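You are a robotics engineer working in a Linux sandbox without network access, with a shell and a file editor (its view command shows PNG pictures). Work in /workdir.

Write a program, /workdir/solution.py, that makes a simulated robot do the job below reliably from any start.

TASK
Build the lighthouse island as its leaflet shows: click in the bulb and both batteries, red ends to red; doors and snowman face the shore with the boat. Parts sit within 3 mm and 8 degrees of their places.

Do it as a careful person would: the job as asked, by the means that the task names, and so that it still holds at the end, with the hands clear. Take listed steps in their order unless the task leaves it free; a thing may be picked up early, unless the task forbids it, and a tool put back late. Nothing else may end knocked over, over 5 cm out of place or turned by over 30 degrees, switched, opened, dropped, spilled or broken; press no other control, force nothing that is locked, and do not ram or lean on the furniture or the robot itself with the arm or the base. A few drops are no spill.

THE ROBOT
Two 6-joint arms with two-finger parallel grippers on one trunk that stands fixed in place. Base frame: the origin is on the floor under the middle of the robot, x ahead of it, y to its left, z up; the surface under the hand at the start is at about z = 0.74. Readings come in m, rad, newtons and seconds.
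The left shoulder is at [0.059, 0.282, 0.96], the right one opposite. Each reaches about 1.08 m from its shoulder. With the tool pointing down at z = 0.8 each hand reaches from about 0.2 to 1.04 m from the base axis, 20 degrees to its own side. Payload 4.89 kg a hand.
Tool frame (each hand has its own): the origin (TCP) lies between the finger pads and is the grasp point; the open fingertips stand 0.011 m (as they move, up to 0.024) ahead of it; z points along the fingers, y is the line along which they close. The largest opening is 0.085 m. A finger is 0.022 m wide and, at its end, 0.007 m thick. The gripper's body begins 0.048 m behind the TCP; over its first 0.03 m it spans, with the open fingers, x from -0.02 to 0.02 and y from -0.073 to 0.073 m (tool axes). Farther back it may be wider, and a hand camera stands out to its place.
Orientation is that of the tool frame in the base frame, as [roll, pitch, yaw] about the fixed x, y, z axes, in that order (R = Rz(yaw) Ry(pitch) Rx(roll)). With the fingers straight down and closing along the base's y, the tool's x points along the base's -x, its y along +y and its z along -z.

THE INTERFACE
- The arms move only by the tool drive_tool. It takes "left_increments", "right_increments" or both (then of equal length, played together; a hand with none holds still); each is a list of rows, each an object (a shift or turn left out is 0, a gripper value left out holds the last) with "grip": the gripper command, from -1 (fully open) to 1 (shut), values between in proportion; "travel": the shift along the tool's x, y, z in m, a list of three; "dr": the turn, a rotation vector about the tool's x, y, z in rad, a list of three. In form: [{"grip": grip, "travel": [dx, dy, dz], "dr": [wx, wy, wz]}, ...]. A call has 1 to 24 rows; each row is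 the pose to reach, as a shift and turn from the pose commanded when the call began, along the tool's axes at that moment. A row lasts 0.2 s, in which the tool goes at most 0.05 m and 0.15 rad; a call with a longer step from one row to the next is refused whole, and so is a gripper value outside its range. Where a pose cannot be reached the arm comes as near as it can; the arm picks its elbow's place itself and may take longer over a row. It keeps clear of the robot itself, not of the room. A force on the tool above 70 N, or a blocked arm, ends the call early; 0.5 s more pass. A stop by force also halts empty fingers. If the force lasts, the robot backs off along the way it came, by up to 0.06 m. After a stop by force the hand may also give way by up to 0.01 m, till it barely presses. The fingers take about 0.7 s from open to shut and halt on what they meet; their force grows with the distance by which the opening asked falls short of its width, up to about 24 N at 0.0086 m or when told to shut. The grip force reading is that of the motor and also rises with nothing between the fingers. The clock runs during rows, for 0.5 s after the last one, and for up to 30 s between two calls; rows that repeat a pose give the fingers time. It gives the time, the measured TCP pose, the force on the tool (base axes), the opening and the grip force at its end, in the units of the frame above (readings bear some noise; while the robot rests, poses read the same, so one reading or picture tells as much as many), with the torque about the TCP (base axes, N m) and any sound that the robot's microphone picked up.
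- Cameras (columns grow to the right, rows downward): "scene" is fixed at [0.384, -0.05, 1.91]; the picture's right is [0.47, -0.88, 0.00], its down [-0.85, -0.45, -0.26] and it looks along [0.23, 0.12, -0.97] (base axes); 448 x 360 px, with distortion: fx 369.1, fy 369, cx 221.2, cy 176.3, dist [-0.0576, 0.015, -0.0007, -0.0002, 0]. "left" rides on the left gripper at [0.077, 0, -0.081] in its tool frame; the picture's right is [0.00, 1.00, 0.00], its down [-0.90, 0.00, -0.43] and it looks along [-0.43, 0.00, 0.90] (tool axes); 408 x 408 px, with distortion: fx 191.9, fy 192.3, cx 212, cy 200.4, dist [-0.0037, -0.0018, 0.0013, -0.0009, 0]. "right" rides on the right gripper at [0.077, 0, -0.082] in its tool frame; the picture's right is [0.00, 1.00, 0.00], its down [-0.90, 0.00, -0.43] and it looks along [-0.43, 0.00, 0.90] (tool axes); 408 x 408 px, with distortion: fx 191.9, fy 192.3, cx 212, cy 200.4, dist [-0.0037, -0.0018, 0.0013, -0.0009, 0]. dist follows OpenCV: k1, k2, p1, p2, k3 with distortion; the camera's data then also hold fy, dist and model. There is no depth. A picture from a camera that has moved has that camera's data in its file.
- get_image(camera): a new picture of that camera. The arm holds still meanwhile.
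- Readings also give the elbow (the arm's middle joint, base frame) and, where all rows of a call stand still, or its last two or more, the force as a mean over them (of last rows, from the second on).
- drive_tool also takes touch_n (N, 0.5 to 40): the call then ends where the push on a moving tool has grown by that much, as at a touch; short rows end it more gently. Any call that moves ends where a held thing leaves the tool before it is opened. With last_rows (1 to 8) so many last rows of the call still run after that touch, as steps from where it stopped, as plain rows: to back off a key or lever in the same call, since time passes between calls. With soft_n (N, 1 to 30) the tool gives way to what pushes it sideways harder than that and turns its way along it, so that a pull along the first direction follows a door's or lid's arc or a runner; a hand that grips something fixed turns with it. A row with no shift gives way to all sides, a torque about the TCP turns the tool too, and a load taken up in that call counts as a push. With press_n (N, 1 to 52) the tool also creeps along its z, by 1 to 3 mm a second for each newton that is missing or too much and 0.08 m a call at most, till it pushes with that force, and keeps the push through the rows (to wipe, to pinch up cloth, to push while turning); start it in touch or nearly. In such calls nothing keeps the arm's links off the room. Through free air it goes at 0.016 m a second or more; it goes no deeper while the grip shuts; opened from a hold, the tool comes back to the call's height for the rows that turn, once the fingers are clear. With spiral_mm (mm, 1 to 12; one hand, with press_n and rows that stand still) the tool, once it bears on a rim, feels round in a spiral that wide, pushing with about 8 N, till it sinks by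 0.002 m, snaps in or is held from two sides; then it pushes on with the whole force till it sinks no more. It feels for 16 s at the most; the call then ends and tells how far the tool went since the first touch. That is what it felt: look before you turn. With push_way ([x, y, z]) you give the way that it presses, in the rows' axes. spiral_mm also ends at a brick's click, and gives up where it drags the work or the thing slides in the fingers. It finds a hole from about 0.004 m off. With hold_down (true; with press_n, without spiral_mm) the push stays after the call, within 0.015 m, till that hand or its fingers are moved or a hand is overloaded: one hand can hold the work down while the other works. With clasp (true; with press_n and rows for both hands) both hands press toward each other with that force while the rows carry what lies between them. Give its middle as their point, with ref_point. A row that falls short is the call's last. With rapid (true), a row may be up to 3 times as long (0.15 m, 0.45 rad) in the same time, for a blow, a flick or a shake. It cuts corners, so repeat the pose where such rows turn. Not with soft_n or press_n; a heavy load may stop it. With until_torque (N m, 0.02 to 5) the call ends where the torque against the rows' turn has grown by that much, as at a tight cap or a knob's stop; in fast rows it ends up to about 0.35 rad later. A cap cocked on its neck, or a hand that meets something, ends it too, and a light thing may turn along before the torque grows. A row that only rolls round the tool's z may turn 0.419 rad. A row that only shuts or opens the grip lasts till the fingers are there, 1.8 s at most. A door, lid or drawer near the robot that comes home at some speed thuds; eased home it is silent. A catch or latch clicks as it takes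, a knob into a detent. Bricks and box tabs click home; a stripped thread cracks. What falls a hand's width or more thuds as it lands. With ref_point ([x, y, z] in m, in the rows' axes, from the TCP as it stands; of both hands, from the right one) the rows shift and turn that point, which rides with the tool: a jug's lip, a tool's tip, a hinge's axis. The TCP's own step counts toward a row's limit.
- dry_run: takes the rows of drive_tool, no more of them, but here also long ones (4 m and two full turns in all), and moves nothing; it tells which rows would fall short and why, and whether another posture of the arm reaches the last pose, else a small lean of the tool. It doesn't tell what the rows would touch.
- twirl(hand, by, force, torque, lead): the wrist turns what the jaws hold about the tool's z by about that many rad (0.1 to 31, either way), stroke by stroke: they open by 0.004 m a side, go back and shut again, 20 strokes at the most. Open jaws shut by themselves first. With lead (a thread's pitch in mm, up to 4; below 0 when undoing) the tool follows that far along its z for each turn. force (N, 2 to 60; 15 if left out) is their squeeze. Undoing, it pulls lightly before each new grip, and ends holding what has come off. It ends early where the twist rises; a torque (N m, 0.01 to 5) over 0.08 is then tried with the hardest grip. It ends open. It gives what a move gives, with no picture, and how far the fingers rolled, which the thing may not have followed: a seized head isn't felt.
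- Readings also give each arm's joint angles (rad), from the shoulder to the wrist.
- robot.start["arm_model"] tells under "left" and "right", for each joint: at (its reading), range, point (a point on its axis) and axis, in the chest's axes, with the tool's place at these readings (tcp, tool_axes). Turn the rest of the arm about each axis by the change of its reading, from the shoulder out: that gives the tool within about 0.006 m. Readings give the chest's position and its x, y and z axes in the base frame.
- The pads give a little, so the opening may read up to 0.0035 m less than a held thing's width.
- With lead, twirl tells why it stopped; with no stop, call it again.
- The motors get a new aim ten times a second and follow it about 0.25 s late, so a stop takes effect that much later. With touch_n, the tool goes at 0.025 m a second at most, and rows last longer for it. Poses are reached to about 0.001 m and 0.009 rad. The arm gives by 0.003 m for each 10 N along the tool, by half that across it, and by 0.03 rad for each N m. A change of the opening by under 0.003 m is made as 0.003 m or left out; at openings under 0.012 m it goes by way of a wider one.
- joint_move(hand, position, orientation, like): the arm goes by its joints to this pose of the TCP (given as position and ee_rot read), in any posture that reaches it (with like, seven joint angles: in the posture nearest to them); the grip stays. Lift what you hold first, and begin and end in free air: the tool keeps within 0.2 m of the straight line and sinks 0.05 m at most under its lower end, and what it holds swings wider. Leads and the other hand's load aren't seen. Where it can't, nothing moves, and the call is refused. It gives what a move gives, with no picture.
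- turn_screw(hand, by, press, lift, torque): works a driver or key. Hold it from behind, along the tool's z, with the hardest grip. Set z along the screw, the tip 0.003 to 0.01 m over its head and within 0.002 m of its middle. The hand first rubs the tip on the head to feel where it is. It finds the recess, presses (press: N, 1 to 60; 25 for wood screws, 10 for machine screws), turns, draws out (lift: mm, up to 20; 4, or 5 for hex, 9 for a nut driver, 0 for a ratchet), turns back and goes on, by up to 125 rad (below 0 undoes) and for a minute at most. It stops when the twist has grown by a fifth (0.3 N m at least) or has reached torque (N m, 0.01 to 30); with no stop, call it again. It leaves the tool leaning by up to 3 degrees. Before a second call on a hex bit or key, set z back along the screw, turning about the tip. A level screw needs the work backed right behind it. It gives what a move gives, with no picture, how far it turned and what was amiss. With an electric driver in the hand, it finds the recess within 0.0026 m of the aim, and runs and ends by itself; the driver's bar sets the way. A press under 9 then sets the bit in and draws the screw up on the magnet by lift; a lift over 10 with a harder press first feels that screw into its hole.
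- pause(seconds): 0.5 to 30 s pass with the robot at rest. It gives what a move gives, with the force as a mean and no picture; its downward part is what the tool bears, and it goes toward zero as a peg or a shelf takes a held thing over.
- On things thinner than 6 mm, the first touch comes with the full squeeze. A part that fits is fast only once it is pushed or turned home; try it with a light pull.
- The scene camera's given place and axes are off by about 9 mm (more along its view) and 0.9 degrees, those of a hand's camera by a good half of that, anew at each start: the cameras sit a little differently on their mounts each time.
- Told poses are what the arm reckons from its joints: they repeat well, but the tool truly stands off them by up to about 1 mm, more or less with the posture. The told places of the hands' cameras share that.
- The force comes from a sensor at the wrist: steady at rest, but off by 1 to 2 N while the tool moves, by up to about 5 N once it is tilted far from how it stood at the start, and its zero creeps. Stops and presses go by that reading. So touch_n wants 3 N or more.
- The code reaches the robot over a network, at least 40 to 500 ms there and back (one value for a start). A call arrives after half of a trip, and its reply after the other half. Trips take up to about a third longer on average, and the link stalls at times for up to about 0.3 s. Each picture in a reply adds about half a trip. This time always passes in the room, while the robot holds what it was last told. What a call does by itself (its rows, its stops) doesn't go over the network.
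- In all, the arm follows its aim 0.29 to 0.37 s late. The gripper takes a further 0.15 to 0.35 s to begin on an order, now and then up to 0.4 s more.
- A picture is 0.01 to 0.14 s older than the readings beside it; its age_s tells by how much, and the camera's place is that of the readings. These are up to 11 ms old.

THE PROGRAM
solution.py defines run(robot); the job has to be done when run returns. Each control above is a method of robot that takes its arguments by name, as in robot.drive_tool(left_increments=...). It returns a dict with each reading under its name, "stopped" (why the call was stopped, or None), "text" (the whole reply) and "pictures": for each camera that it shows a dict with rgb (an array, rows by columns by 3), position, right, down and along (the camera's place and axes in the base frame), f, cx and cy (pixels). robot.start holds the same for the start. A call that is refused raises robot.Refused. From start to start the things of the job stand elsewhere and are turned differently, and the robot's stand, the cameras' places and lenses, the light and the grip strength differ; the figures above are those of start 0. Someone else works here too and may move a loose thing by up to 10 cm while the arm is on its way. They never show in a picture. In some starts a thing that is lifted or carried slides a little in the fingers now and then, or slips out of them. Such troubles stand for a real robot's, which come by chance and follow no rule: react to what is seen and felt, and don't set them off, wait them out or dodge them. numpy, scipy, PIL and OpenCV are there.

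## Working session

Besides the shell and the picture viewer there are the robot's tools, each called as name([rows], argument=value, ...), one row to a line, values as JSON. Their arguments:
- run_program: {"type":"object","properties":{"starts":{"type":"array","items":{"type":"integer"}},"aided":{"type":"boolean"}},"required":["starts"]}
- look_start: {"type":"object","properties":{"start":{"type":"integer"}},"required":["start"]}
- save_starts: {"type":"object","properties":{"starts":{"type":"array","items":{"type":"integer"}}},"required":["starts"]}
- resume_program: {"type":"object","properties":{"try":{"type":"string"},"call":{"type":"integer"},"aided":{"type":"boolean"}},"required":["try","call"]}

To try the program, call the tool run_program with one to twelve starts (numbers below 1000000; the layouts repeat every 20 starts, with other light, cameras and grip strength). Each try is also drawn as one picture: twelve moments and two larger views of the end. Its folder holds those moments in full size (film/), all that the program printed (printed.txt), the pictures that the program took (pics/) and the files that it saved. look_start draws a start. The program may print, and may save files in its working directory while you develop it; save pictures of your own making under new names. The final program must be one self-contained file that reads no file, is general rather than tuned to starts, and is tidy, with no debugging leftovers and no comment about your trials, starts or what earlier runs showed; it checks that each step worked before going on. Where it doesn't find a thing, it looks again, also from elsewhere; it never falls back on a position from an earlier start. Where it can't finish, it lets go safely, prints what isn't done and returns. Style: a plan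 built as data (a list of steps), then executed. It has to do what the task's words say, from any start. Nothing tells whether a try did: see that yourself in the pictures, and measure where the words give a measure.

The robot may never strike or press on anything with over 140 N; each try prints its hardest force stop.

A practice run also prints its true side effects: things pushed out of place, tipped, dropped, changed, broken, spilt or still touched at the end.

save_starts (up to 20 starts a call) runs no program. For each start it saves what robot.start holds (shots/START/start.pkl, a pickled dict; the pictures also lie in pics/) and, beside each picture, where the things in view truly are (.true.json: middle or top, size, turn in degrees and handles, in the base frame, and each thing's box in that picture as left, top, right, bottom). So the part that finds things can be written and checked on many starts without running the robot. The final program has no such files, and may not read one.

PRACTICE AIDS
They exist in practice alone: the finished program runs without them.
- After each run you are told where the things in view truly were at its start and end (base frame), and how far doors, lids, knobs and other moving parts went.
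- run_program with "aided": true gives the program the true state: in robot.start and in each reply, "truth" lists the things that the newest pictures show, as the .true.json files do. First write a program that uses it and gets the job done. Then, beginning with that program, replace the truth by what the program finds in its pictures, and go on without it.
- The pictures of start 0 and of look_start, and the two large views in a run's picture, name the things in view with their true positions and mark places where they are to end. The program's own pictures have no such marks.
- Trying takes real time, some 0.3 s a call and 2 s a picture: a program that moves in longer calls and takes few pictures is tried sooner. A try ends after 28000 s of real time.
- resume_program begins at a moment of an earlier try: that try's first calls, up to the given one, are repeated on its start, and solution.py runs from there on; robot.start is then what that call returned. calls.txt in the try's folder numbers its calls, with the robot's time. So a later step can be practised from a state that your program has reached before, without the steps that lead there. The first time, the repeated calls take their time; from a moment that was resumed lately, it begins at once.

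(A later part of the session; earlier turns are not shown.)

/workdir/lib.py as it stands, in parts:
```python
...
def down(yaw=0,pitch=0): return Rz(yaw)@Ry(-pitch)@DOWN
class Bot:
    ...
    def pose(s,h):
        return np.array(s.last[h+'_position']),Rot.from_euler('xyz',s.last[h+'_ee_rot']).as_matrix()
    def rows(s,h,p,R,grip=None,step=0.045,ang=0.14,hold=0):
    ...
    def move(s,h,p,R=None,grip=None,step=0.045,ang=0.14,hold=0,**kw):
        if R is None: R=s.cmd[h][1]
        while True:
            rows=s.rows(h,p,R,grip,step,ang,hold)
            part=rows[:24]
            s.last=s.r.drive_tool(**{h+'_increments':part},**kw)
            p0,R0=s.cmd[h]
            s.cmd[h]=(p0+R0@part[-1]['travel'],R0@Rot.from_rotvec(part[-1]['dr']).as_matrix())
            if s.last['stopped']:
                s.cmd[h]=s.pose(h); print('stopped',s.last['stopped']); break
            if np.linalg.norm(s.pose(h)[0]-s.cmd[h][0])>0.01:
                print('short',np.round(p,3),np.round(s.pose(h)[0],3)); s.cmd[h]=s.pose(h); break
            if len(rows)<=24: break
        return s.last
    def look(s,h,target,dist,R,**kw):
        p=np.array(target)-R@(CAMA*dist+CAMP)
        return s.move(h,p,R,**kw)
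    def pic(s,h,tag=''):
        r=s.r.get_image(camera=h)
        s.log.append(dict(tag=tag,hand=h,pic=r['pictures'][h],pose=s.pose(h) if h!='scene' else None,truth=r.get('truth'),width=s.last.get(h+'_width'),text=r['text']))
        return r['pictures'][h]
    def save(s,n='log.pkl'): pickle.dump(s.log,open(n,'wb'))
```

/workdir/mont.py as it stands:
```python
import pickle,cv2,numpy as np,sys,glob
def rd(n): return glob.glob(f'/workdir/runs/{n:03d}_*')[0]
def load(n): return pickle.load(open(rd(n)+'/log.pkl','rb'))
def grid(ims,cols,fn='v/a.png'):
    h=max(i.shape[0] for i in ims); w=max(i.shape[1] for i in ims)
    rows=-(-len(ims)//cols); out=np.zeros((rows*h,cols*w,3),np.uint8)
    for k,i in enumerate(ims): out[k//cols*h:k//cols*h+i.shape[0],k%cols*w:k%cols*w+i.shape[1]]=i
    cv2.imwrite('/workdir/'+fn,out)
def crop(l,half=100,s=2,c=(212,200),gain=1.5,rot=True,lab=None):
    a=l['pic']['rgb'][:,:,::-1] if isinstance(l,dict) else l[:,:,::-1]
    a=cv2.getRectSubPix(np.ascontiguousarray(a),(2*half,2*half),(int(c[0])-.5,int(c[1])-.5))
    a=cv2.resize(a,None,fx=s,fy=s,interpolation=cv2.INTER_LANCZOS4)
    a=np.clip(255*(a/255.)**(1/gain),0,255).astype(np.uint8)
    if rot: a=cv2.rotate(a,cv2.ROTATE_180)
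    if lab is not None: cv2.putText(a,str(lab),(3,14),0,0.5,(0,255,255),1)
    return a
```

```bash
cd /workdir; cat > core.py <<'E'
import numpy as np, cv2
from scipy.spatial.transform import Rotation as Rot
MM=1e-3
def unit(v):
    v=np.asarray(v,float); return v/np.maximum(np.linalg.norm(v,axis=-1,keepdims=True),1e-12)
def frame(p=(0,0,0),R=None,yaw=0.):
    T=np.eye(4); T[:3,3]=p
    T[:3,:3]=Rot.from_euler('z',yaw).as_matrix() if R is None else R
    return T
def twist(x): return frame(x[:3],Rot.from_rotvec(x[3:6]).as_matrix())
def inv(T): return frame(-T[:3,:3].T@T[:3,3],T[:3,:3].T)
def app(T,P): return np.asarray(P,float)@T[:3,:3].T+T[:3,3]
class View:
    def __init__(s,pic,mount=np.zeros(6)):
        s.rgb=pic['rgb']; s.f=np.array([pic['f'],pic.get('fy',pic['f'])]); s.c=np.array([pic['cx'],pic['cy']])
        s.dist=np.array(pic.get('dist',np.zeros(5)),float)
        s.told=frame(pic['position'],Rot.from_matrix(np.array([pic['right'],pic['down'],pic['along']]).T).as_matrix())
        s.T=s.told@twist(mount)
        s.img=s.rgb.astype(np.float32)
    def pix(s,Q):
        z=np.maximum(Q[...,2],1e-3); x=np.clip(Q[...,0]/z,-2,2); y=np.clip(Q[...,1]/z,-2,2)
        k1,k2,p1,p2,k3=s.dist; r=x*x+y*y; g=1+r*(k1+r*(k2+r*k3))
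        return np.stack([x*g+2*p1*x*y+p2*(r+2*x*x),y*g+p1*(r+2*y*y)+2*p2*x*y],-1)*s.f+s.c
    def project(s,P): return s.pix(app(inv(s.T),P))
    def rays(s,uv):
        K=np.array([[s.f[0],0,s.c[0]],[0,s.f[1],s.c[1]],[0,0,1]])
        xy=cv2.undistortPoints(np.asarray(uv,float).reshape(-1,1,2),K,s.dist)[:,0]
        return np.c_[xy,np.ones(len(xy))]@s.T[:3,:3].T
    def onz(s,uv,z):
        r=s.rays(uv); return s.T[:3,3]+r*((z-s.T[2,3])/r[:,2:])
def skin(rings,cols):
    """rings: list of (n,3) loops, bottom to top, CCW. cols: colour per band; caps take the end colours"""
    n=len(rings[0]); V=np.concatenate(rings); F=[]; C=[]; i=np.arange(n); j=(i+1)%n
    if isinstance(cols,str): cols=[cols]*(len(rings)-1)
    for k in range(len(rings)-1):
        a,b=k*n,k*n+n
        F+=[np.c_[a+i,a+j,b+j],np.c_[a+i,b+j,b+i]]; C+=[cols[k]]*(2*n)
    return V,np.concatenate(F),C
def lathe(prof,cols,n=32,at=(0,0)):
    a=np.arange(n)*2*np.pi/n; g=1+(np.pi/n)**2/3
    return skin([np.c_[at[0]+g*r*np.cos(a),at[1]+g*r*np.sin(a),np.full(n,z)] for r,z in prof],cols)
def prism(lo,hi,z0,z1,col):
    lo=np.array(lo,float); hi=np.array(hi,float); n=len(lo)
    L=[np.tile(lo.mean(0),(n,1)),lo,hi,np.tile(hi.mean(0),(n,1))]
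    return skin([np.c_[p,np.full(n,z)] for p,z in zip(L,(z0,z0,z1,z1))],col)
def rect(x0,x1,y0,y1): return np.array([[x0,y0],[x1,y0],[x1,y1],[x0,y1]],float)
def box(x0,x1,y0,y1,z0,z1,col): r=rect(min(x0,x1),max(x0,x1),min(y0,y1),max(y0,y1)); return prism(r,r,z0,z1,col)
def peg(x,y,r,z0,z1,col,n=16): return lathe([(0,z0),(r,z0),(r,z1),(0,z1)],col,n,(x,y))
def moved(piece,T): return (app(T,piece[0]),)+tuple(piece[1:])
def verts(pieces): return np.concatenate([p[0] for p in pieces])*MM
class Mesh:
    def __init__(s,pieces,crease=0.6):
        s.V=verts(pieces); off=np.cumsum([0]+[len(p[0]) for p in pieces])
        F=np.concatenate([p[1]+o for p,o in zip(pieces,off)]); col=np.concatenate([p[2] for p in pieces])
        pid=np.concatenate([np.full(len(p[0]),k) for k,p in enumerate(pieces)])
        _,first,back=np.unique(np.c_[np.round(s.V*1e6),pid],axis=0,return_index=True,return_inverse=True)
        F=first[back.ravel()][F]
        N=np.cross(s.V[F[:,1]]-s.V[F[:,0]],s.V[F[:,2]]-s.V[F[:,0]]); ok=np.linalg.norm(N,axis=1)>1e-12
        s.F,s.N,s.col=F[ok],unit(N[ok]),col[ok]; s.pid=pid
        ed={}
        for k,f in enumerate(s.F.tolist()):
            for a,b in ((f[0],f[1]),(f[1],f[2]),(f[2],f[0])): ed.setdefault((min(a,b),max(a,b)),[]).append(k)
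        s.E=np.array(list(ed)); s.EF=np.array([(v[0],v[-1]) for v in ed.values()])
        a,b=s.EF.T
        s.hard=((s.N[a]*s.N[b]).sum(1)<np.cos(crease))|(s.col[a]!=s.col[b])|(a==b)
    def front(s,eye): return ((eye-s.V[s.F[:,0]])*s.N).sum(1)>0
def hidden(Q,tri,slack=0.0006):
    """Q (n,3), tri (m,3,3) in camera axes: which points have a triangle before them"""
    if not len(tri) or not len(Q): return np.zeros(len(Q),bool)
    a,b,c=tri[:,0],tri[:,1],tri[:,2]
    n0,n1,n2=np.cross(a,b),np.cross(b,c),np.cross(c,a); det=(n0*c).sum(1); sg=np.sign(det)[:,None]
    d=unit(Q); e0,e1,e2=d@(n0*sg).T,d@(n1*sg).T,d@(n2*sg).T
    dist=np.linalg.norm(Q,axis=1)[:,None]-slack
    return ((e0>=0)&(e1>=0)&(e2>=0)&((e0+e1+e2)*dist>np.abs(det))).any(1)
def contour(mesh,T,view,spacing=2.5,others=()):
    """returns edge idx, t, sil flag"""
    M=inv(view.T)@T; Q=app(M,mesh.V); fr=mesh.front(inv(M)[:3,3]); fa,fb=fr[mesh.EF.T]
    sil=fa!=fb
    e=np.flatnonzero((sil|(mesh.hard&(fa|fb)))&(Q[mesh.E,2].min(1)>0.01))
    uv=view.pix(Q); L=np.linalg.norm(uv[mesh.E[e,0]]-uv[mesh.E[e,1]],axis=1)
    k=np.where(L<0.5,0,np.maximum(1,np.round(L/spacing))).astype(int)
    w=np.repeat(L/np.maximum(k,1)/spacing,k)
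    t=(np.arange(k.sum())-np.repeat(np.cumsum(k)-k,k)+0.5)/np.repeat(k,k); e=np.repeat(e,k)
    P=Q[mesh.E[e,0]]*(1-t[:,None])+Q[mesh.E[e,1]]*t[:,None]
    u=view.pix(P); h,wd=view.rgb.shape[:2]
    ok=(u>3).all(1)&(u[:,0]<wd-4)&(u[:,1]<h-4)
    e,t,P,w=e[ok],t[ok],P[ok],w[ok]
    ok=~hidden(P,Q[mesh.F[fr]])
    for m,To in others:
        Mo=inv(view.T)@To
        ok[ok]=~hidden(P[ok],app(Mo,m.V)[m.F[m.front(inv(Mo)[:3,3])]])
    e,t,w=e[ok],t[ok],w[ok]
    d=unit(uv[mesh.E[e,1]]-uv[mesh.E[e,0]])
    return e,t,np.c_[d[:,1],-d[:,0]],w,sil[e]
def find_edges(view,u,n,reach):
    s=np.arange(-reach-1,reach+1.01,0.5); tg=np.c_[-n[:,1],n[:,0]]
    prof=0
    for o in (-1,0,1):
        m=((u+o*tg)[:,None]+s[None,:,None]*n[:,None]).astype(np.float32)
        prof=prof+cv2.remap(view.img,m[...,0],m[...,1],cv2.INTER_CUBIC,borderMode=cv2.BORDER_REPLICATE)/3
    g=np.linalg.norm(prof[:,2:]-prof[:,:-2],axis=2)/np.sqrt(3); s=s[1:-1]
    mid=g[:,1:-1]; peak=(mid>=g[:,:-2])&(mid>g[:,2:])
    sc=np.where(peak,np.sqrt(mid)*np.exp(-0.5*(s[1:-1]/(0.6*reach))**2),0)
    k=sc.argmax(1)+1; i=np.arange(len(u)); a,b,c=g[i,k-1],g[i,k],g[i,k+1]
    off=s[k]+0.25*(a-c)/np.minimum(a-2*b+c,-1e-6)
    st=np.where(sc.max(1)>0,b,0)
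    return np.where(st>0,off,0),st
E
cat > meas.py <<'E'
# offline: parametric bundle adjustment on edges
from core import *
from mont import *
import re
def fingers(w,m=2):
    h=w*500; tip=11+np.sqrt(57.5**2-(h-5.7)**2)-44; P=[]
    for s in (1,-1):
        P.append(box(-11-m,11+m,s*(h-m),s*(h+8+m),tip-38,tip+m,'d'))
        P.append(box(-11-m,11+m,s*h,s*(h+20+m),tip-50,tip-18,'d'))
        P.append(box(-20-m,20+m,s*(h*0.6),s*(h+35),-70,tip-36,'d'))
    P.append(box(-35,35,-45,45,-100,-48,'d'))
    return Mesh(P)
CAM=frame([0.077,0,-0.0811],Rot.from_euler('xyz',[0.4433,0,np.pi/2]).as_matrix())
CAM[:3,:3]=np.array([[0,1,0],[-0.9033,0,-0.429],[-0.429,0,0.9033]]).T
def adjust(P,free,items,reaches=(6,4,3,2,1.5,1.5),prior={},verbose=True,minst=3):
    """P: dict of scalars. items: list of (view, model(P)->pieces, pose(P)->T, mount(P)->T(4x4), width, others)"""
    for reach in reaches:
        obs=[]; meshes={}
        for v,model,pose,mount,w,oth in items:
            if model not in meshes: meshes[model]=Mesh(model(P))
            m=meshes[model]; v.T=v.told@mount(P); T=pose(P)
            e,t,n,wt,sil=contour(m,T,v,others=([(fingers(w),v.told@inv(CAM))] if w is not None else [])+list(oth))
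            X=m.V[m.E[e,0]]*(1-t[:,None])+m.V[m.E[e,1]]*t[:,None]; u=v.project(app(T,X))
            off,st=find_edges(v,u,n,reach)
            obs.append((m.E[e],t,n,u+off[:,None]*n,wt*np.clip((st-minst)/10,0,1),m.pid[m.E[e,0]]))
        def res(P):
            Vs={mo:verts(mo(P)) for mo in meshes}; out=[]
            for (v,model,pose,mount,w,oth),(E,t,n,u,wt,_) in zip(items,obs):
                V=Vs[model]; X=V[E[:,0]]*(1-t[:,None])+V[E[:,1]]*t[:,None]
                out.append(((v.pix(app(inv(v.told@mount(P))@pose(P),X))-u)*n).sum(1))
            return np.concatenate(out)
        W=np.concatenate([o[4] for o in obs]); r=res(P)
        J=np.array([(res({**P,k:P[k]+0.01})-r)/0.01 for k in free]).T; dx=np.zeros(len(free))
        lam=np.array([prior.get(k,0.3) for k in free])
        for _ in range(6):
            w=W/(1+((r+J@dx)/(0.25*reach))**2)**2
            H=J.T@(J*w[:,None])+np.diag(lam); dx=-np.linalg.solve(H,J.T@(w*r))
        for k,d in zip(free,dx): P[k]+=d
        rr=r+J@dx
    for v,model,pose,mount,w_,oth in items: v.T=v.told@mount(P)
    if verbose: print('rms %.3f n %d'%(np.sqrt((w*rr**2).sum()/w.sum()),(w>0.2).sum()))
    return P,obs
def overlay(v,mesh,T,s=4,half=None,gain=1.5,others=(),rot=True,draw=True):
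    e,t,n,w,sil=contour(mesh,T,v,spacing=1.5,others=others); u=v.project(app(T,mesh.V[mesh.E[e,0]]*(1-t[:,None])+mesh.V[mesh.E[e,1]]*t[:,None]))
    U=v.project(app(T,mesh.V)); c=np.round((U.min(0)+U.max(0))/2).astype(int)
    if half is None: half=int((U.max(0)-U.min(0)).max()/2+6); s=s/(2*half)
    a=cv2.getRectSubPix(np.ascontiguousarray(v.rgb[:,:,::-1]),(2*half+1,2*half+1),(float(c[0]),float(c[1])))
    a=cv2.resize(a,None,fx=s,fy=s,interpolation=cv2.INTER_LANCZOS4); a=np.clip(255*(a/255.)**(1/gain),0,255).astype(np.uint8)
    if draw:
      for p in (u-c+half+0.5)*s-0.5: cv2.circle(a,tuple(np.round(p*16).astype(int).tolist()),10,(0,255,255),-1,cv2.LINE_AA,4)
    return cv2.rotate(a,cv2.ROTATE_180) if rot else a
def mountf(h): return lambda P: twist(np.array([P[h+k] for k in ('x','y','z','a','b','c')])*[MM,MM,MM,.01,.01,.01])
def posef(o): return lambda P: frame([P[o+'x']*MM,P[o+'y']*MM,(740+P.get(o+'z',0))*MM],yaw=np.radians(P[o+'w']))
def show(P,keys): print(', '.join(f'{k}={P[k]:.2f}' for k in keys))
E
python3 -c "
from meas import *
L=load(5)
T=inv(frame([0.647,0.071,0.74],yaw=np.pi/4))
def px(p): return np.array([212+150-0.5-(p[0]%600+.5)/2,200+150-.5-(p[1]%600+.5)/2])
def tri(obs):
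    A=np.zeros((3,3));b=np.zeros(3)
    for i,p in obs:
        v=View(L[i]['pic']);d=unit(v.rays(px(p))[0]);M=np.eye(3)-np.outer(d,d);A+=M;b+=M@v.T[:3,3]
    return (app(T,np.linalg.solve(A,b))*1000).round(1)
print('cross',tri([(0,(191,268)),(3,(832,197)),(4,(1391,351)),(6,(286,970)),(7,(883,953)),(8,(1404,883))]))
print('disc',tri([(0,(374,424)),(3,(853,461)),(4,(1657,330)),(7,(870,722))]))
print('peg1',tri([(3,(815,88)),(4,(1281,368)),(6,(311,1132)),(7,(913,1174)),(8,(1241,903))]))
print('peg2',tri([(3,(963,98)),(4,(1292,219)),(6,(97,1114))]))
print('peg3',tri([(0,(450,337)),(3,(980,452)),(6,(97,634)),(7,(744,727))]))
v=View(L[3]['pic'])
for n,z,ps in (('sand',.762,[(808,48),(968,48),(1017,95),(1019,497),(970,543),(812,543),(762,495),(761,95)]),('plate',.768,[(783,184),(884,184),(884,321),(783,321)]),('chock',.766,[(953,287),(1001,287),(953,325),(1001,325),(978,354)]),('clips',.772,[(787,251),(822,251),(842,251),(879,251),(799,194),(860,194),(799,307),(859,307)])):
    print(n,(app(T,v.onz([px(p) for p in ps],z))*1000).round(1)[:,:2].tolist())
"

```

```text
cross [50.7 27.2 38. ]
disc [-78.   17.5  36.8]
peg1 [103.9  35.1  36.3]
peg2 [ 87.9 -31.1  56.7]
peg3 [-73.3 -44.   37.8]
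sand [[133.4, 48.4], [133.4, -37.0], [108.3, -63.1], [-104.8, -63.6], [-129.0, -37.7], [-129.0, 45.8], [-103.7, 72.2], [108.2, 73.4]]
plate [[58.9, 59.6], [58.9, 7.5], [-11.5, 7.5], [-11.6, 59.4]]
chock [[6.0, -28.3], [6.0, -53.3], [-13.7, -28.3], [-13.7, -53.2], [-28.7, -41.2]]
clips [[23.9, 56.3], [23.9, 38.6], [23.9, 28.6], [23.9, 9.9], [52.6, 50.3], [52.6, 19.5], [-4.3, 50.2], [-4.3, 19.9]]
```

```bash
cd /workdir; cat > m_base.py <<'E'
from meas import *
def octa(a,b,c): return np.array([[a-c,-b],[a,-b+c],[a,b-c],[a-c,b],[-a+c,b],[-a,b-c],[-a,-b+c],[-a+c,-b]],float)
def base(P):
    g=type('G',(),P); H=g.H
    out=[prism(octa(g.sa,g.sb,g.sc),octa(g.sa,g.sb,g.sc),H-6,H,'sand'),
      lathe([(0,H),(g.dr,H),(g.dr,H+g.dh-g.dc),(g.dr-g.dc,H+g.dh),(0,H+g.dh)],'white',32,(g.dx,g.dy)),
      box(g.px-g.pa,g.px+g.pa,g.py-g.pb,g.py+g.pb,H,H+g.ph,'dark')]
    Z=H+g.ph
    for s in (1,-1):
        y=g.py+s*g.by
        out+=[box(g.r0,g.r1,y-g.rw,y+g.rw,Z,Z+g.rh,'red'),box(g.w0,g.w1,y-g.rw,y+g.rw,Z,Z+g.rh,'white')]
        for q in (1,-1): out.append(box(g.c0,g.c1,y+q*g.ci,y+q*g.co,Z,Z+g.ch,'dark'))
    for k in '123': out.append(peg(P['x'+k],P['y'+k],g.pr,H,H+g.pgh,'sand'))
    for x in (g.k0,g.k1):
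        for s in (1,-1): out.append(box(x-g.ka,x+g.ka,g.ky+s*g.ki,g.ky+s*g.ko,H,H+g.kh,'brown'))
    out.append(box(g.s0,g.s1,g.ky-g.sw,g.ky+g.sw,H,H+g.kh,'brown'))
    return out
G=dict(H=24,sa=131,sb=67,sc=25,dr=23,dh=6,dc=0.8,dx=-83,dy=15,px=22,py=29,pa=35,pb=26,ph=6,by=15,r0=48,r1=51,w0=-7,w1=-4,rw=5,rh=12,c0=13,c1=31,ci=8,co=10,ch=7,
  x1=105,y1=32,x2=100,y2=-42,x3=-78,y3=-48,pr=4,pgh=8,k0=4,k1=-16,ka=3.5,ky=-45,ki=10.5,ko=14,kh=5,s0=-32.5,s1=-29,sw=4.5)
if __name__=='__main__':
    L=load(5); P=dict(G,bx=647,bw=45,**{'L'+k:0 for k in 'xyzabc'}); P['Bx']=647;P['By']=71;P['Bw']=45
    items=[(View(l['pic']),base,posef('B'),mountf('L'),0.0853,()) for l in L[:26]]
    cal=['L'+k for k in 'xyzabc']+['Bx','By','Bw']
    adjust(P,cal,items[:6],(10,8,6,4)); show(P,cal)
    adjust(P,cal+['H','sa','sb','sc','dr','dx','dy','px','py','pa','pb'],items,(8,6,4,3)); show(P,cal)
    adjust(P,cal+list(G),items,(5,4,3,3,2,2,1.5,1.5)); show(P,cal+list(G))
    pickle.dump(P,open('P_base.pkl','wb'))
    m=Mesh(base(P))
    grid([overlay(items[i][0],m,posef('B')(P),900) for i in (3,6,8,17)],2)
E
time python3 m_base.py
```

```text
rms 0.521 n 2873
Lx=-4.33, Ly=0.12, Lz=-0.39, La=1.19, Lb=-0.26, Lc=-2.03, Bx=646.44, By=70.46, Bw=46.31
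rms 0.425 n 12957
Lx=-5.48, Ly=-1.87, Lz=-0.79, La=0.29, Lb=0.22, Lc=0.89, Bx=646.61, By=70.43, Bw=44.78
rms 0.203 n 12344
Lx=-5.71, Ly=-1.55, Lz=-0.87, La=0.48, Lb=0.33, Lc=1.08, Bx=646.27, By=70.73, Bw=44.69, H=22.10, sa=131.82, sb=67.99, sc=27.27, dr=23.41, dh=7.86, dc=-0.01, dx=-84.94, dy=17.98, px=22.05, py=27.93, pa=35.25, pb=25.87, ph=8.79, by=14.49, r0=48.16, r1=51.03, w0=-6.93, w1=-4.16, rw=4.73, rh=10.67, c0=13.32, c1=30.90, ci=7.63, co=10.46, ch=6.84, x1=106.18, y1=35.88, x2=100.12, y2=-38.11, x3=-79.94, y3=-45.99, pr=3.93, pgh=9.55, k0=4.05, k1=-15.95, ka=3.78, ky=-46.09, ki=10.80, ko=14.18, kh=7.46, s0=-32.72, s1=-29.20, sw=4.64
real	0m7.469s
user	0m11.722s
sys	0m0.773s
```

View /workdir/v/a.png

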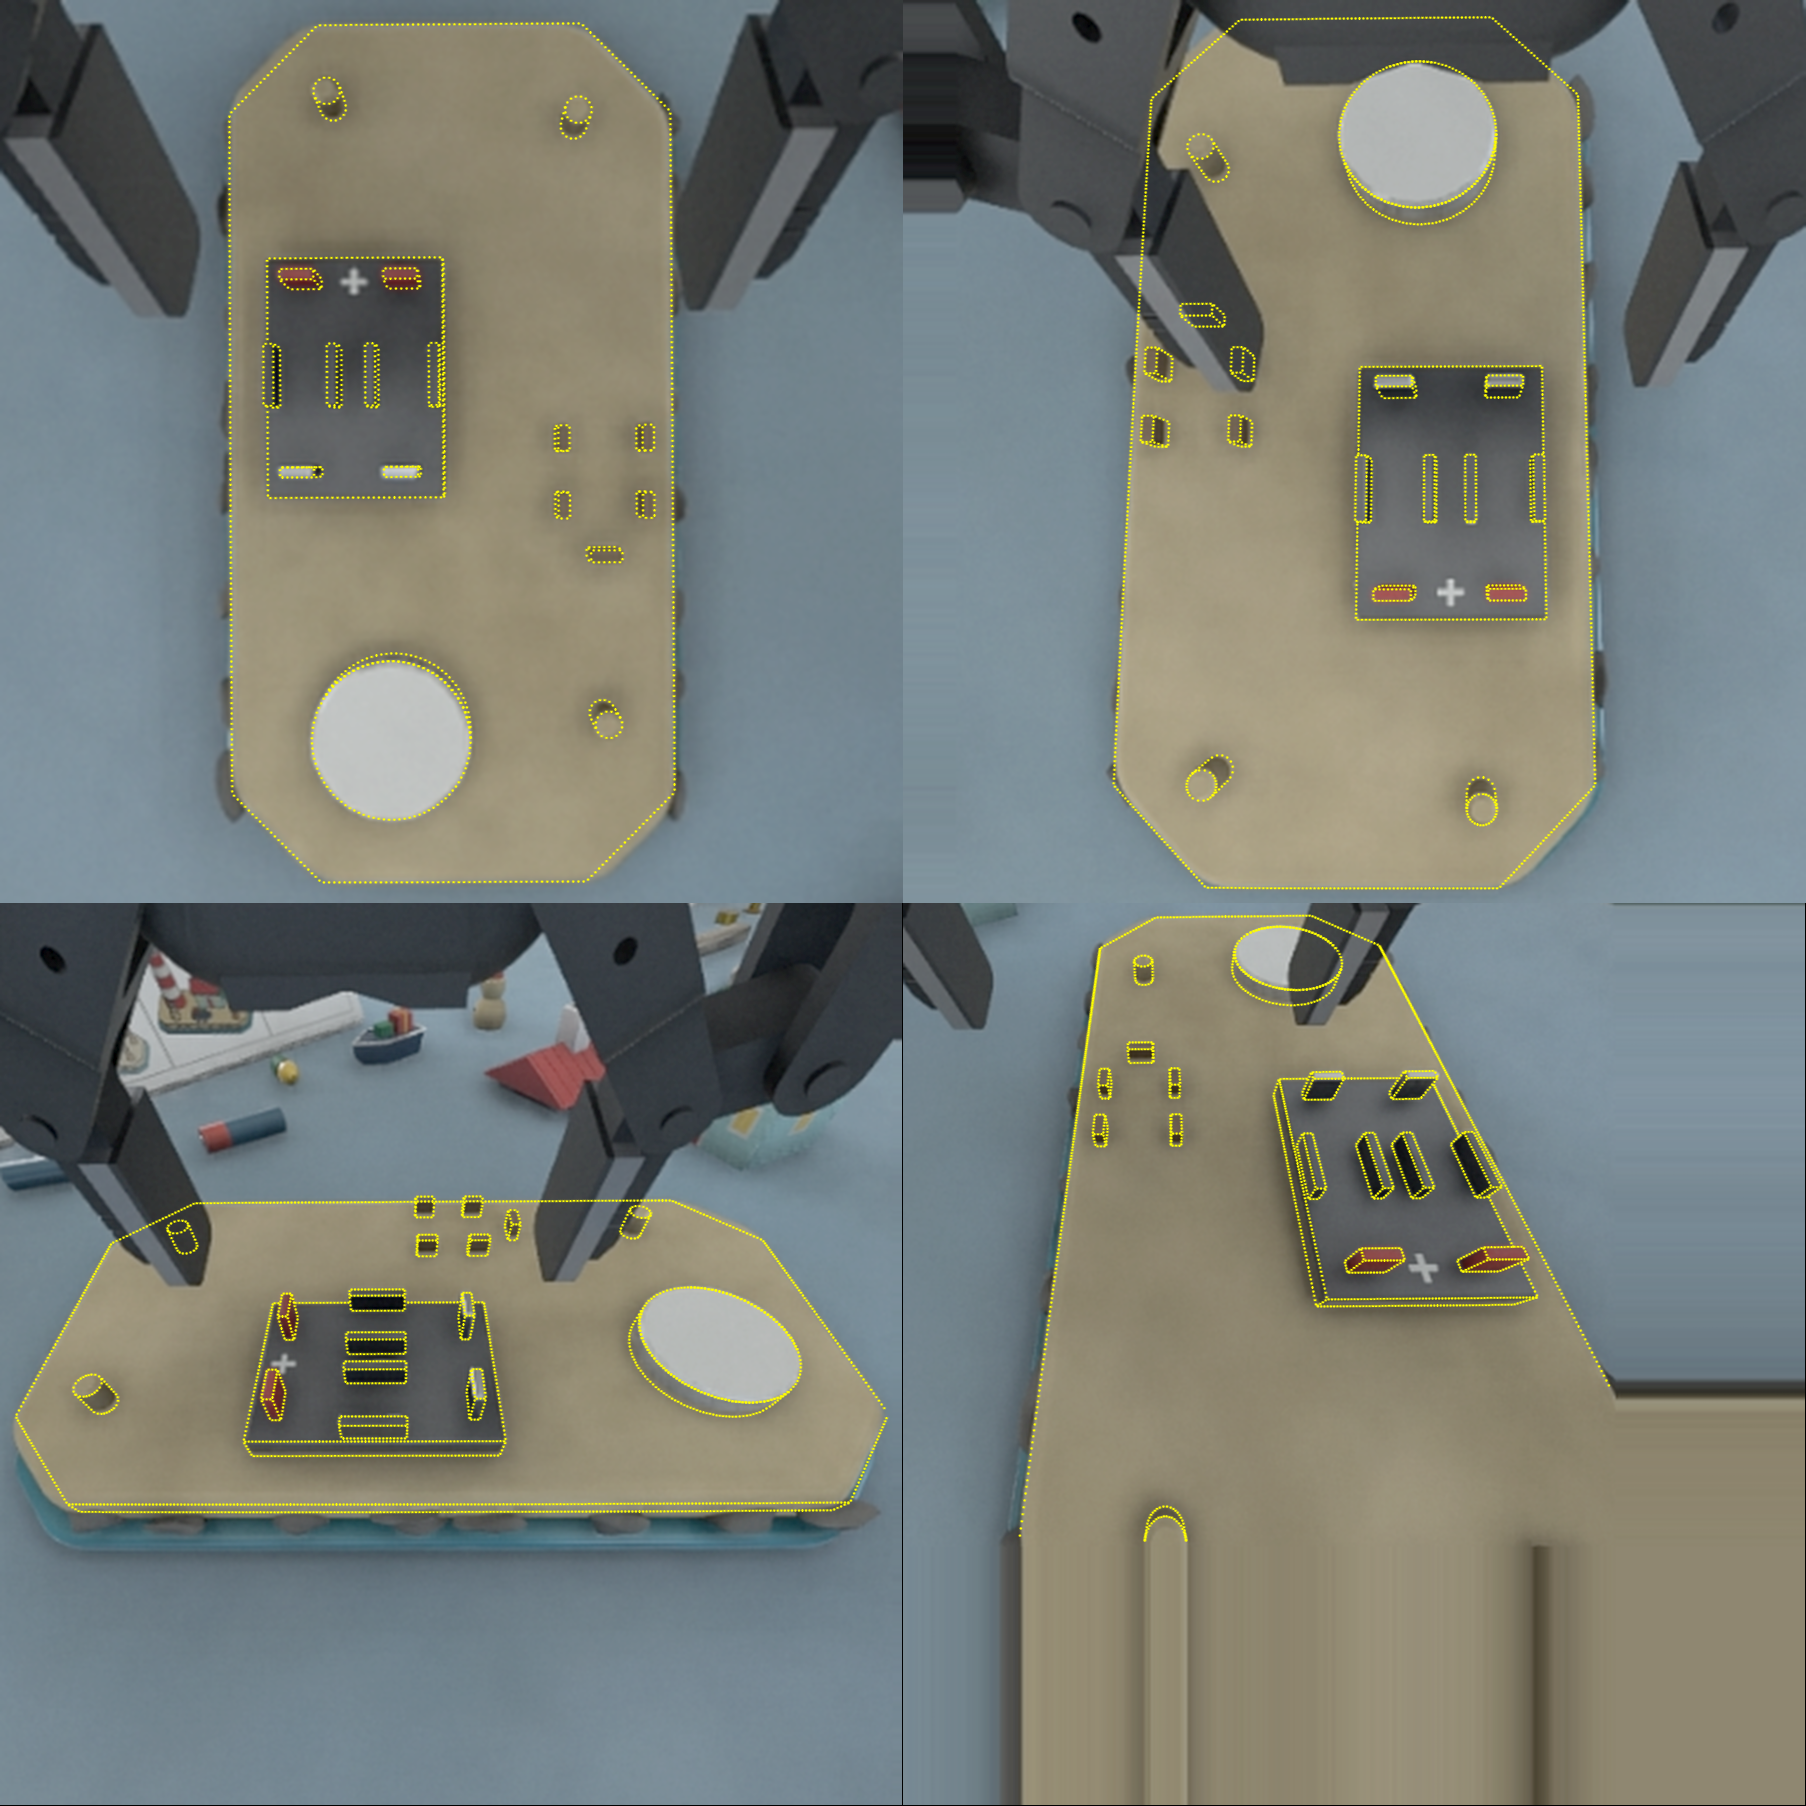

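```bash
cd /workdir
cat > solution.py <<'E'
import sys; sys.path.insert(0,'/workdir')
from lib import *
from core import *
CAM=frame([0.077,0,-0.0811],Rot.from_matrix(np.array([[0,1,0],[-0.9033,0,-0.429],[-0.429,0,0.9033]]).T).as_matrix())
def run(robot):
    b=Bot(robot); np.set_printoptions(precision=2,suppress=True,linewidth=150); out=open('o.txt','w')
    def rep(h,tag,pic=False):
        p,R=b.pose(h); c,C=b.cmd[h]
        s=f"{tag} t={b.last['clock']} dp={(p-c)*1e3} dr={Rot.from_matrix(R@C.T).as_rotvec()*1e3} F={b.last[h+'_ft_force']} w={b.last[h+'_width']}"
        if pic:
            T=View(b.pic(h)).told@inv(CAM); s+=f" cam dp={(T[:3,3]-c)*1e3} dr={Rot.from_matrix(T[:3,:3]@C.T).as_rotvec()*1e3}"
        print(s,file=out)
    h='left'
    for p,yaw in (([0.6,0.2,0.9],0),([0.6,0.2,0.9],1.5),([0.602,0.2,0.9],1.5),([0.602,0.2005,0.9],1.5),([0.45,0.15,0.78],0)):
        b.move(h,p,down(yaw)); rep(h,'move',True)
        for k in range(3): b.last=robot.pause(seconds=0.5); rep(h,'  pause',k==2)
    b.move(h,[0.45,0.15,0.78],grip=1); rep(h,'shut')
    b.move(h,[0.45,0.15,0.75],touch_n=4); print(b.last['text'][:900],file=out); rep(h,'touch',True)
    for k in range(2): b.last=robot.pause(seconds=0.5); rep(h,'  pause',k==1)
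    p=b.cmd[h][0]; print(p,file=out)
    b.move(h,p+[0,0,0.01],hold=2); rep(h,'up',True)
    b.move(h,p+[0,0,0.002],hold=2); rep(h,'dn',True)
    b.move(h,p+[0,0,0.002],hold=12,press_n=10); rep(h,'press',True); print(b.last['text'][:900],file=out)
    b.last=robot.pause(seconds=0.5); rep(h,'  pause')
    b.move(h,p+[0,0,0.012],hold=2); rep(h,'up',True)
    for g in (0.8,0.5,0,-0.5,-1):
        b.move(h,b.cmd[h][0]+[0,0,0],grip=g); rep(h,f'grip{g}'); b.pic(h,f'grip{g}')
    print(robot.dry_run(left_increments=[dict(travel=[-0.9,0,0])]),file=out)
    out.close(); b.save()
E
```

```text
(no output)
```

run_program(starts=[0])

```text
start 0: the program ran to its end; ended at 53 s after 56 calls; force stops 0; side effects: none; picture: runs/006_start0/film.png
truly, at the start (base frame, m): island base middle [0.647, 0.071, 0.761], turned 45.0 degrees; widest tower ring middle [0.582, 0.404, 0.756], turned 0.0 degrees; wide tower ring middle [0.955, 0.421, 0.756], turned -16.0 degrees; medium tower ring middle [0.667, 0.463, 0.756], turned -157.0 degrees; narrow tower ring middle [0.507, 0.321, 0.756], turned -52.0 degrees; narrowest tower ring middle [0.85, 0.214, 0.756], turned 121.0 degrees; lighthouse gallery middle [0.763, 0.364, 0.75], turned 132.0 degrees; lantern pane middle [0.928, 0.318, 0.758], turned -45.0 degrees; lantern dome middle [0.843, 0.402, 0.757], turned 102.0 degrees; keeper cottage middle [0.64, -0.185, 0.759], turned 161.0 degrees; cottage roof middle [0.745, -0.168, 0.762], turned -97.0 degrees; palm trunk middle [0.919, -0.242, 0.776], turned 135.0 degrees; palm crown middle [0.659, -0.3, 0.754], turned -154.0 degrees; palm trunk middle [0.784, -0.371, 0.776], turned 171.0 degrees; palm crown middle [0.717, -0.404, 0.754], turned 94.0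 degrees; little rowboat middle [0.867, -0.117, 0.753], turned 84.0 degrees
truly, at the end (base frame, m): island base middle [0.647, 0.071, 0.761], turned 45.0 degrees; widest tower ring middle [0.582, 0.404, 0.756], turned 0.0 degrees; wide tower ring middle [0.955, 0.421, 0.756], turned -16.0 degrees; medium tower ring middle [0.667, 0.463, 0.756], turned -157.0 degrees; narrow tower ring middle [0.507, 0.321, 0.756], turned -52.0 degrees; narrowest tower ring middle [0.85, 0.214, 0.756], turned 121.0 degrees; lighthouse gallery middle [0.763, 0.364, 0.75], turned 132.0 degrees; lantern pane middle [0.928, 0.318, 0.758], turned -45.0 degrees; lantern dome middle [0.843, 0.402, 0.757], turned 102.0 degrees; keeper cottage middle [0.64, -0.185, 0.759], turned 161.0 degrees; cottage roof middle [0.745, -0.168, 0.762], turned -97.0 degrees; palm trunk middle [0.919, -0.242, 0.776], turned 135.0 degrees; palm crown middle [0.659, -0.3, 0.754], turned -154.0 degrees; palm trunk middle [0.784, -0.371, 0.776], turned 171.0 degrees; palm crown middle [0.717, -0.404, 0.754], turned 94.0 degrees; little rowboat middle [0.867, -0.117, 0.753], turned 84.0 degrees
stopped stopped in row 1 (left hand): the force on the tool changed by as much as was asked; the commanded pose now lies on the row's line, as far along as the tool got
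```

```bash
cd /workdir; grep -v -E '^(right_|chest|left_elbow|left_joint|left_ee|left_finger)' runs/006_start0/o.txt | cut -c1-600
```

```text
move t=1.6 dp=[ 0.  -0.5 -0.2] dr=[1.59 2.   0.41] F=[-0.4, -0.1, 0.2] w=0.0853 cam dp=[-0.09 -0.82  0.21] dr=[0.73 1.12 0.33]
  pause t=2.9 dp=[ 0.4 -0.1 -0. ] dr=[-0.41  2.    0.41] F=[-0.2, 0.0, 0.4] w=0.0853
  pause t=4.0 dp=[ 0.4 -0.1 -0. ] dr=[-0.41  2.    0.41] F=[-0.4, 0.1, 0.2] w=0.0853
  pause t=5.1 dp=[ 0.4 -0.1 -0. ] dr=[-0.41  2.    0.41] F=[-0.3, 0.0, 0.3] w=0.0853 cam dp=[ 0.23 -0.49  0.43] dr=[-0.19  0.89  0.38]
move t=8.3 dp=[ 0.4 -0.1  0. ] dr=[0.11 1.59 0.59] F=[-0.1, 0.3, 0.4] w=0.0853 cam dp=[-0.07 -0.2   0.26] dr=[2.4  3.82 0.03]
  pause t=9.6 dp=[ 0.4 -0.1  0. ] dr=[ 0.11  1.59 -0.41] F=[-0.1, 0.3, 0.3] w=0.0853
  pause t=10.9 dp=[ 0.4 -0.1  0. ] dr=[ 0.11  1.59 -0.41] F=[0.1, 0.1, 0.1] w=0.0853
  pause t=12.0 dp=[ 0.4 -0.1  0. ] dr=[ 0.11  1.59 -0.41] F=[0.0, 0.1, 0.2] w=0.0853 cam dp=[-0.07 -0.2   0.37] dr=[ 2.41  3.69 -1.06]
move t=13.2 dp=[ 0.4  0.  -0.2] dr=[ 0.25  3.58 -0.41] F=[0.2, -0.2, -0.1] w=0.0853 cam dp=[-0.32  0.01  0.27] dr=[ 2.54  4.11 -0.85]
  pause t=14.6 dp=[ 0.3 -0.1 -0.1] dr=[ 0.11  1.59 -0.41] F=[-0.2, 0.2, 0.2] w=0.0853
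  pause t=15.7 dp=[ 0.3 -0.1 -0.1] dr=[ 0.11  1.59 -0.41] F=[0.0, -0.1, -0.1] w=0.0853
  pause t=16.8 dp=[ 0.3 -0.1 -0.1] dr=[ 0.11  1.59 -0.41] F=[-0.2, 0.1, 0.0] w=0.0853 cam dp=[-0.31  0.01  0.37] dr=[ 2.54  4.02 -0.92]
move t=18.0 dp=[ 0.3 -0.6 -0.1] dr=[ 0.11  1.59 -0.41] F=[0.0, 0.0, 0.0] w=0.0853 cam dp=[-0.31 -0.49  0.37] dr=[ 2.54  4.02 -0.92]
  pause t=19.4 dp=[ 0.3 -0.6 -0.1] dr=[ 0.11  1.59 -0.41] F=[-0.1, -0.1, 0.3] w=0.0853
  pause t=20.5 dp=[ 0.3 -0.6 -0.1] dr=[ 0.11  1.59 -0.41] F=[-0.2, -0.1, -0.1] w=0.0853
  pause t=21.6 dp=[ 0.3 -0.6 -0.1] dr=[ 0.11  1.59 -0.41] F=[0.0, 0.0, 0.2] w=0.0853 cam dp=[-0.3  -0.49  0.37] dr=[ 2.53  3.92 -0.94]
move t=24.8 dp=[ 0.2  0.2 -0.5] dr=[1.59 2.   1.59] F=[0.2, -0.2, 0.1] w=0.0853 cam dp=[ 0.13 -0.45  0.24] dr=[ 2.43  0.8  -1.91]
  pause t=26.1 dp=[ 0.3  0.2 -0.5] dr=[ 3.59 -0.   -1.59] F=[0.2, -0.2, 0.0] w=0.0853
  pause t=27.2 dp=[ 0.4  0.2 -0.5] dr=[ 3.59 -0.   -1.59] F=[0.2, -0.1, -0.2] w=0.0853
  pause t=28.3 dp=[ 0.4  0.2 -0.5] dr=[ 3.59 -0.   -1.59] F=[0.2, -0.2, 0.1] w=0.0853 cam dp=[ 0.01 -0.43  0.11] dr=[ 3.14 -0.09 -2.44]
shut t=30.5 dp=[ 0.4  0.2 -0.5] dr=[ 3.59 -0.   -1.59] F=[0.0, -0.1, -0.1] w=0.0
clock: 32.3
left_position: [0.4505, 0.1499, 0.7635]
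left_ft_force: [-0.4, -0.3, 1.1]
left_ft_torque: [0.01, -0.11, 0.01]
left_width: 0.0
left joints allow a turn about the tool's z of: [3.316, -2.618]
stopped in row 1 (left hand): the force on the tool changed by as much as was asked; the commanded pose now lies on the row's line, as far 
touch t=32.3 dp=[0. 0. 0.] dr=[0. 0. 0.] F=[-0.4, -0.3, 1.1] w=0.0 cam dp=[-0.41 -0.17  0.29] dr=[-0.88  0.09 -0.84]
  pause t=33.6 dp=[0. 0. 0.] dr=[0. 0. 0.] F=[-0.4, -0.2, 1.0] w=0.0
  pause t=34.7 dp=[0. 0. 0.] dr=[0. 0. 0.] F=[-0.5, -0.4, 1.0] w=0.0 cam dp=[-0.39 -0.17  0.31] dr=[-0.86 -0.13 -0.94]
[0.45 0.15 0.76]
up t=36.3 dp=[-0.1  0.1  0.4] dr=[0. 0. 0.] F=[-0.3, -0.4, -1.0] w=0.0 cam dp=[-0.37 -0.41  0.72] dr=[-0.41 -0.31 -0.64]
dn t=38.1 dp=[0. 0. 0.] dr=[0. 0. 0.] F=[-0.5, -0.2, 0.1] w=0.0 cam dp=[-0.32 -0.58  0.48] dr=[-1.    0.23 -0.82]
press t=41.7 dp=[-0.1  0.1 -2. ] dr=[0. 0. 0.] F=[-2.5, 0.8, 11.3] w=0.0 cam dp=[-0.54 -0.51 -1.73] dr=[-0.38  0.45 -0.68]
clock: 41.7
left_position: [0.4504, 0.15, 0.7635]
left_ft_force: [-2.5, 0.8, 11.3]
left_mean force: [-2.25, 0.57, 9.57]
left_ft_torque: [0.07, 0.03, 0.0]
left_width: 0.0
left joints allow a turn about the tool's z of: [3.316, -2.618]
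  pause t=43.0 dp=[-0.1  0.1 -2. ] dr=[0. 0. 0.] F=[-2.9, 0.7, 11.6] w=0.0
up t=44.4 dp=[ 0.  0. -6.] dr=[0. 0. 0.] F=[0.0, -0.1, -0.5] w=0.0 cam dp=[-0.27 -0.51 -5.57] dr=[-0.46 -0.4  -0.59]
grip0.8 t=46.0 dp=[ 0.1 -0.1 -6. ] dr=[-2.  0.  0.] F=[-0.1, -0.1, -1.0] w=0.0079
grip0.5 t=47.8 dp=[ 0.1  0.  -6. ] dr=[-2.  0.  0.] F=[-0.1, -0.1, -0.8] w=0.0209
grip0 t=49.4 dp=[ 0.  0. -6.] dr=[-2.  0.  0.] F=[-0.1, -0.2, -0.9] w=0.0428
grip-0.5 t=51.1 dp=[ 0.  0. -6.] dr=[-2.  0.  0.] F=[0.0, -0.1, -0.7] w=0.0641
grip-1 t=52.7 dp=[ 0.  -0.1 -6. ] dr=[-2.  0.  0.] F=[-0.2, 0.1, -0.8] w=0.0853
{'stopped': None, 'text': 'left hand would fall short: row 1 (row 1: joint 3 at its end (1 is at the shoulder); short by 0.405 m and 0.0 rad; no clear posture reaches the last pose from here)', 'left hand would fall short': 'row 1 (row 1: joint 3 at its end (1 is at the shoulder); short by 0.405 m and 0.0 rad; no clear posture reaches the last pose from here)', 'pictures': {}}
```

```bash
cd /workdir
sed -i "s/print('stopped',s.last\['stopped'\])/print('stopped',s.last['stopped'][:60])/" lib.py
cat > solution.py <<'E'
import sys; sys.path.insert(0,'/workdir')
from lib import *
def run(robot):
    b=Bot(robot)
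    def orbit(h,name,t,views):
        for yaw,pitch,d in views:
            R=down(np.radians(yaw),np.radians(pitch))
            b.look(h,t,d,R,hold=2); b.pic(h,name)
    c=np.array([0.647,0.071,0.765])
    b.move('left',[0.5,0.5,1.05])
    b.move('right',[0.65,0.0,0.95])
    orbit('right','base',c,[(-90,-20,0.18),(0,-20,0.18),(90,-20,0.18),(170,-20,0.18),(135,10,0.16),(45,10,0.16),(-45,10,0.16)])
    for n,t in dict(cot=[0.64,-0.185,0.76],roof=[0.745,-0.168,0.765],crown=[0.659,-0.3,0.755],trunk=[0.784,-0.371,0.78],snow=[0.82,-0.225,0.765]).items():
        b.move('right',[t[0],t[1],0.9],down())
        d=0.165 if n in('cot','roof','trunk') else 0.15
        orbit('right',n,t,[(-120,15,d),(-45,20,d),(30,20,d),(100,20,d),(165,10,d),(90,-20,d)])
    for n,t in dict(boat=[0.867,-0.117,0.755],bulb=[0.886,-0.039,0.75],bat=[0.831,0.042,0.75]).items():
        b.move('right',[0.8,t[1],0.88],down())
        orbit('right',n,t,[(-70,5,0.135),(0,0,0.135),(70,5,0.135),(80,25,0.125)])
    b.save()
E
```

```text
(no output)
```

run_program(starts=[0], aided=true)

```text
start 0: the program ran to its end; ended at 196 s after 108 calls; force stops 0; side effects: none; picture: runs/007_start0/film.png
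truly, at the start (base frame, m): island base middle [0.647, 0.071, 0.761], turned 45.0 degrees; widest tower ring middle [0.582, 0.404, 0.756], turned 0.0 degrees; wide tower ring middle [0.955, 0.421, 0.756], turned -16.0 degrees; medium tower ring middle [0.667, 0.463, 0.756], turned -157.0 degrees; narrow tower ring middle [0.507, 0.321, 0.756], turned -52.0 degrees; narrowest tower ring middle [0.85, 0.214, 0.756], turned 121.0 degrees; lighthouse gallery middle [0.763, 0.364, 0.75], turned 132.0 degrees; lantern pane middle [0.928, 0.318, 0.758], turned -45.0 degrees; lantern dome middle [0.843, 0.402, 0.757], turned 102.0 degrees; keeper cottage middle [0.64, -0.185, 0.759], turned 161.0 degrees; cottage roof middle [0.745, -0.168, 0.762], turned -97.0 degrees; palm trunk middle [0.919, -0.242, 0.776], turned 135.0 degrees; palm crown middle [0.659, -0.3, 0.754], turned -154.0 degrees; palm trunk middle [0.784, -0.371, 0.776], turned 171.0 degrees; palm crown middle [0.717, -0.404, 0.754], turned 94.0 degrees; little rowboat middle [0.867, -0.117, 0.753], turned 84.0 degrees
truly, at the end (base frame, m): island base middle [0.647, 0.071, 0.761], turned 45.0 degrees; widest tower ring middle [0.582, 0.404, 0.756], turned 0.0 degrees; wide tower ring middle [0.955, 0.421, 0.756], turned -16.0 degrees; medium tower ring middle [0.667, 0.463, 0.756], turned -157.0 degrees; narrow tower ring middle [0.507, 0.321, 0.756], turned -52.0 degrees; narrowest tower ring middle [0.85, 0.214, 0.756], turned 121.0 degrees; lighthouse gallery middle [0.763, 0.364, 0.75], turned 132.0 degrees; lantern pane middle [0.928, 0.318, 0.758], turned -45.0 degrees; lantern dome middle [0.843, 0.402, 0.757], turned 102.0 degrees; keeper cottage middle [0.64, -0.185, 0.759], turned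 161.0 degrees; cottage roof middle [0.745, -0.168, 0.762], turned -97.0 degrees; palm trunk middle [0.919, -0.242, 0.776], turned 135.0 degrees; palm trunk middle [0.784, -0.371, 0.776], turned 171.0 degrees; palm crown middle [0.717, -0.404, 0.754], turned 94.0 degrees; little rowboat middle [0.867, -0.117, 0.753], turned 84.0 degrees; sand snowman middle [0.853, -0.225, 0.766], turned 142.0 degrees
```

```bash
cd /workdir; python3 -c "
from meas import *
L=load(7); seen={}
for l in L:
    for t in l['truth'] or []: seen[(t['name'],tuple(t['centre']))]=t
for k,t in seen.items():
    if not any(w in k[0] for w in ('ring','palm','cottage','lantern','base','gallery')): print(t)
import m_base
P=pickle.load(open('P_base.pkl','rb')); P.update({'R'+k:0 for k in 'xyzabc'}); P.update(Cx=647,Cy=71,Cw=45)
items=[(View(l['pic']),m_base.base,posef('C'),mountf('R'),0.0853,()) for l in L[:7]]
cal=['R'+k for k in 'xyzabc']+['Cx','Cy','Cw']
adjust(P,cal,items,(12,10,8,6,4,3,2,1.5,1.5)); show(P,cal+['Bx','By','Bw']); pickle.dump(P,open('P_base.pkl','wb'))
grid([crop(L[i],50,3,lab=i) for i in (7,8,9,10,11,13,14,15,16,19,20,21,25,26,31,32,33,34,35,36,37,40,41,42,43,44,45,48)],7)
"
```

```text
{'name': 'little rowboat', 'centre': [0.867, -0.117, 0.753], 'size': [0.059, 0.026, 0.026], 'yaw': 84.0, 'tilt': 0, 'foot_top_z': [0.74, 0.766]}
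{'name': 'sand snowman', 'centre': [0.853, -0.225, 0.766], 'size': [0.027, 0.027, 0.053], 'yaw': 142.0, 'tilt': 0, 'foot_top_z': [0.74, 0.793]}
{'name': 'beacon bulb', 'centre': [0.886, -0.039, 0.747], 'size': [0.014, 0.014, 0.025], 'yaw': -14.0, 'tilt': 89, 'foot_top_z': [0.74, 0.755]}
rms 0.185 n 3631
Rx=3.15, Ry=5.16, Rz=-4.68, Ra=0.58, Rb=0.73, Rc=0.33, Cx=646.98, Cy=70.51, Cw=44.60, Bx=646.27, By=70.73, Bw=44.69
```

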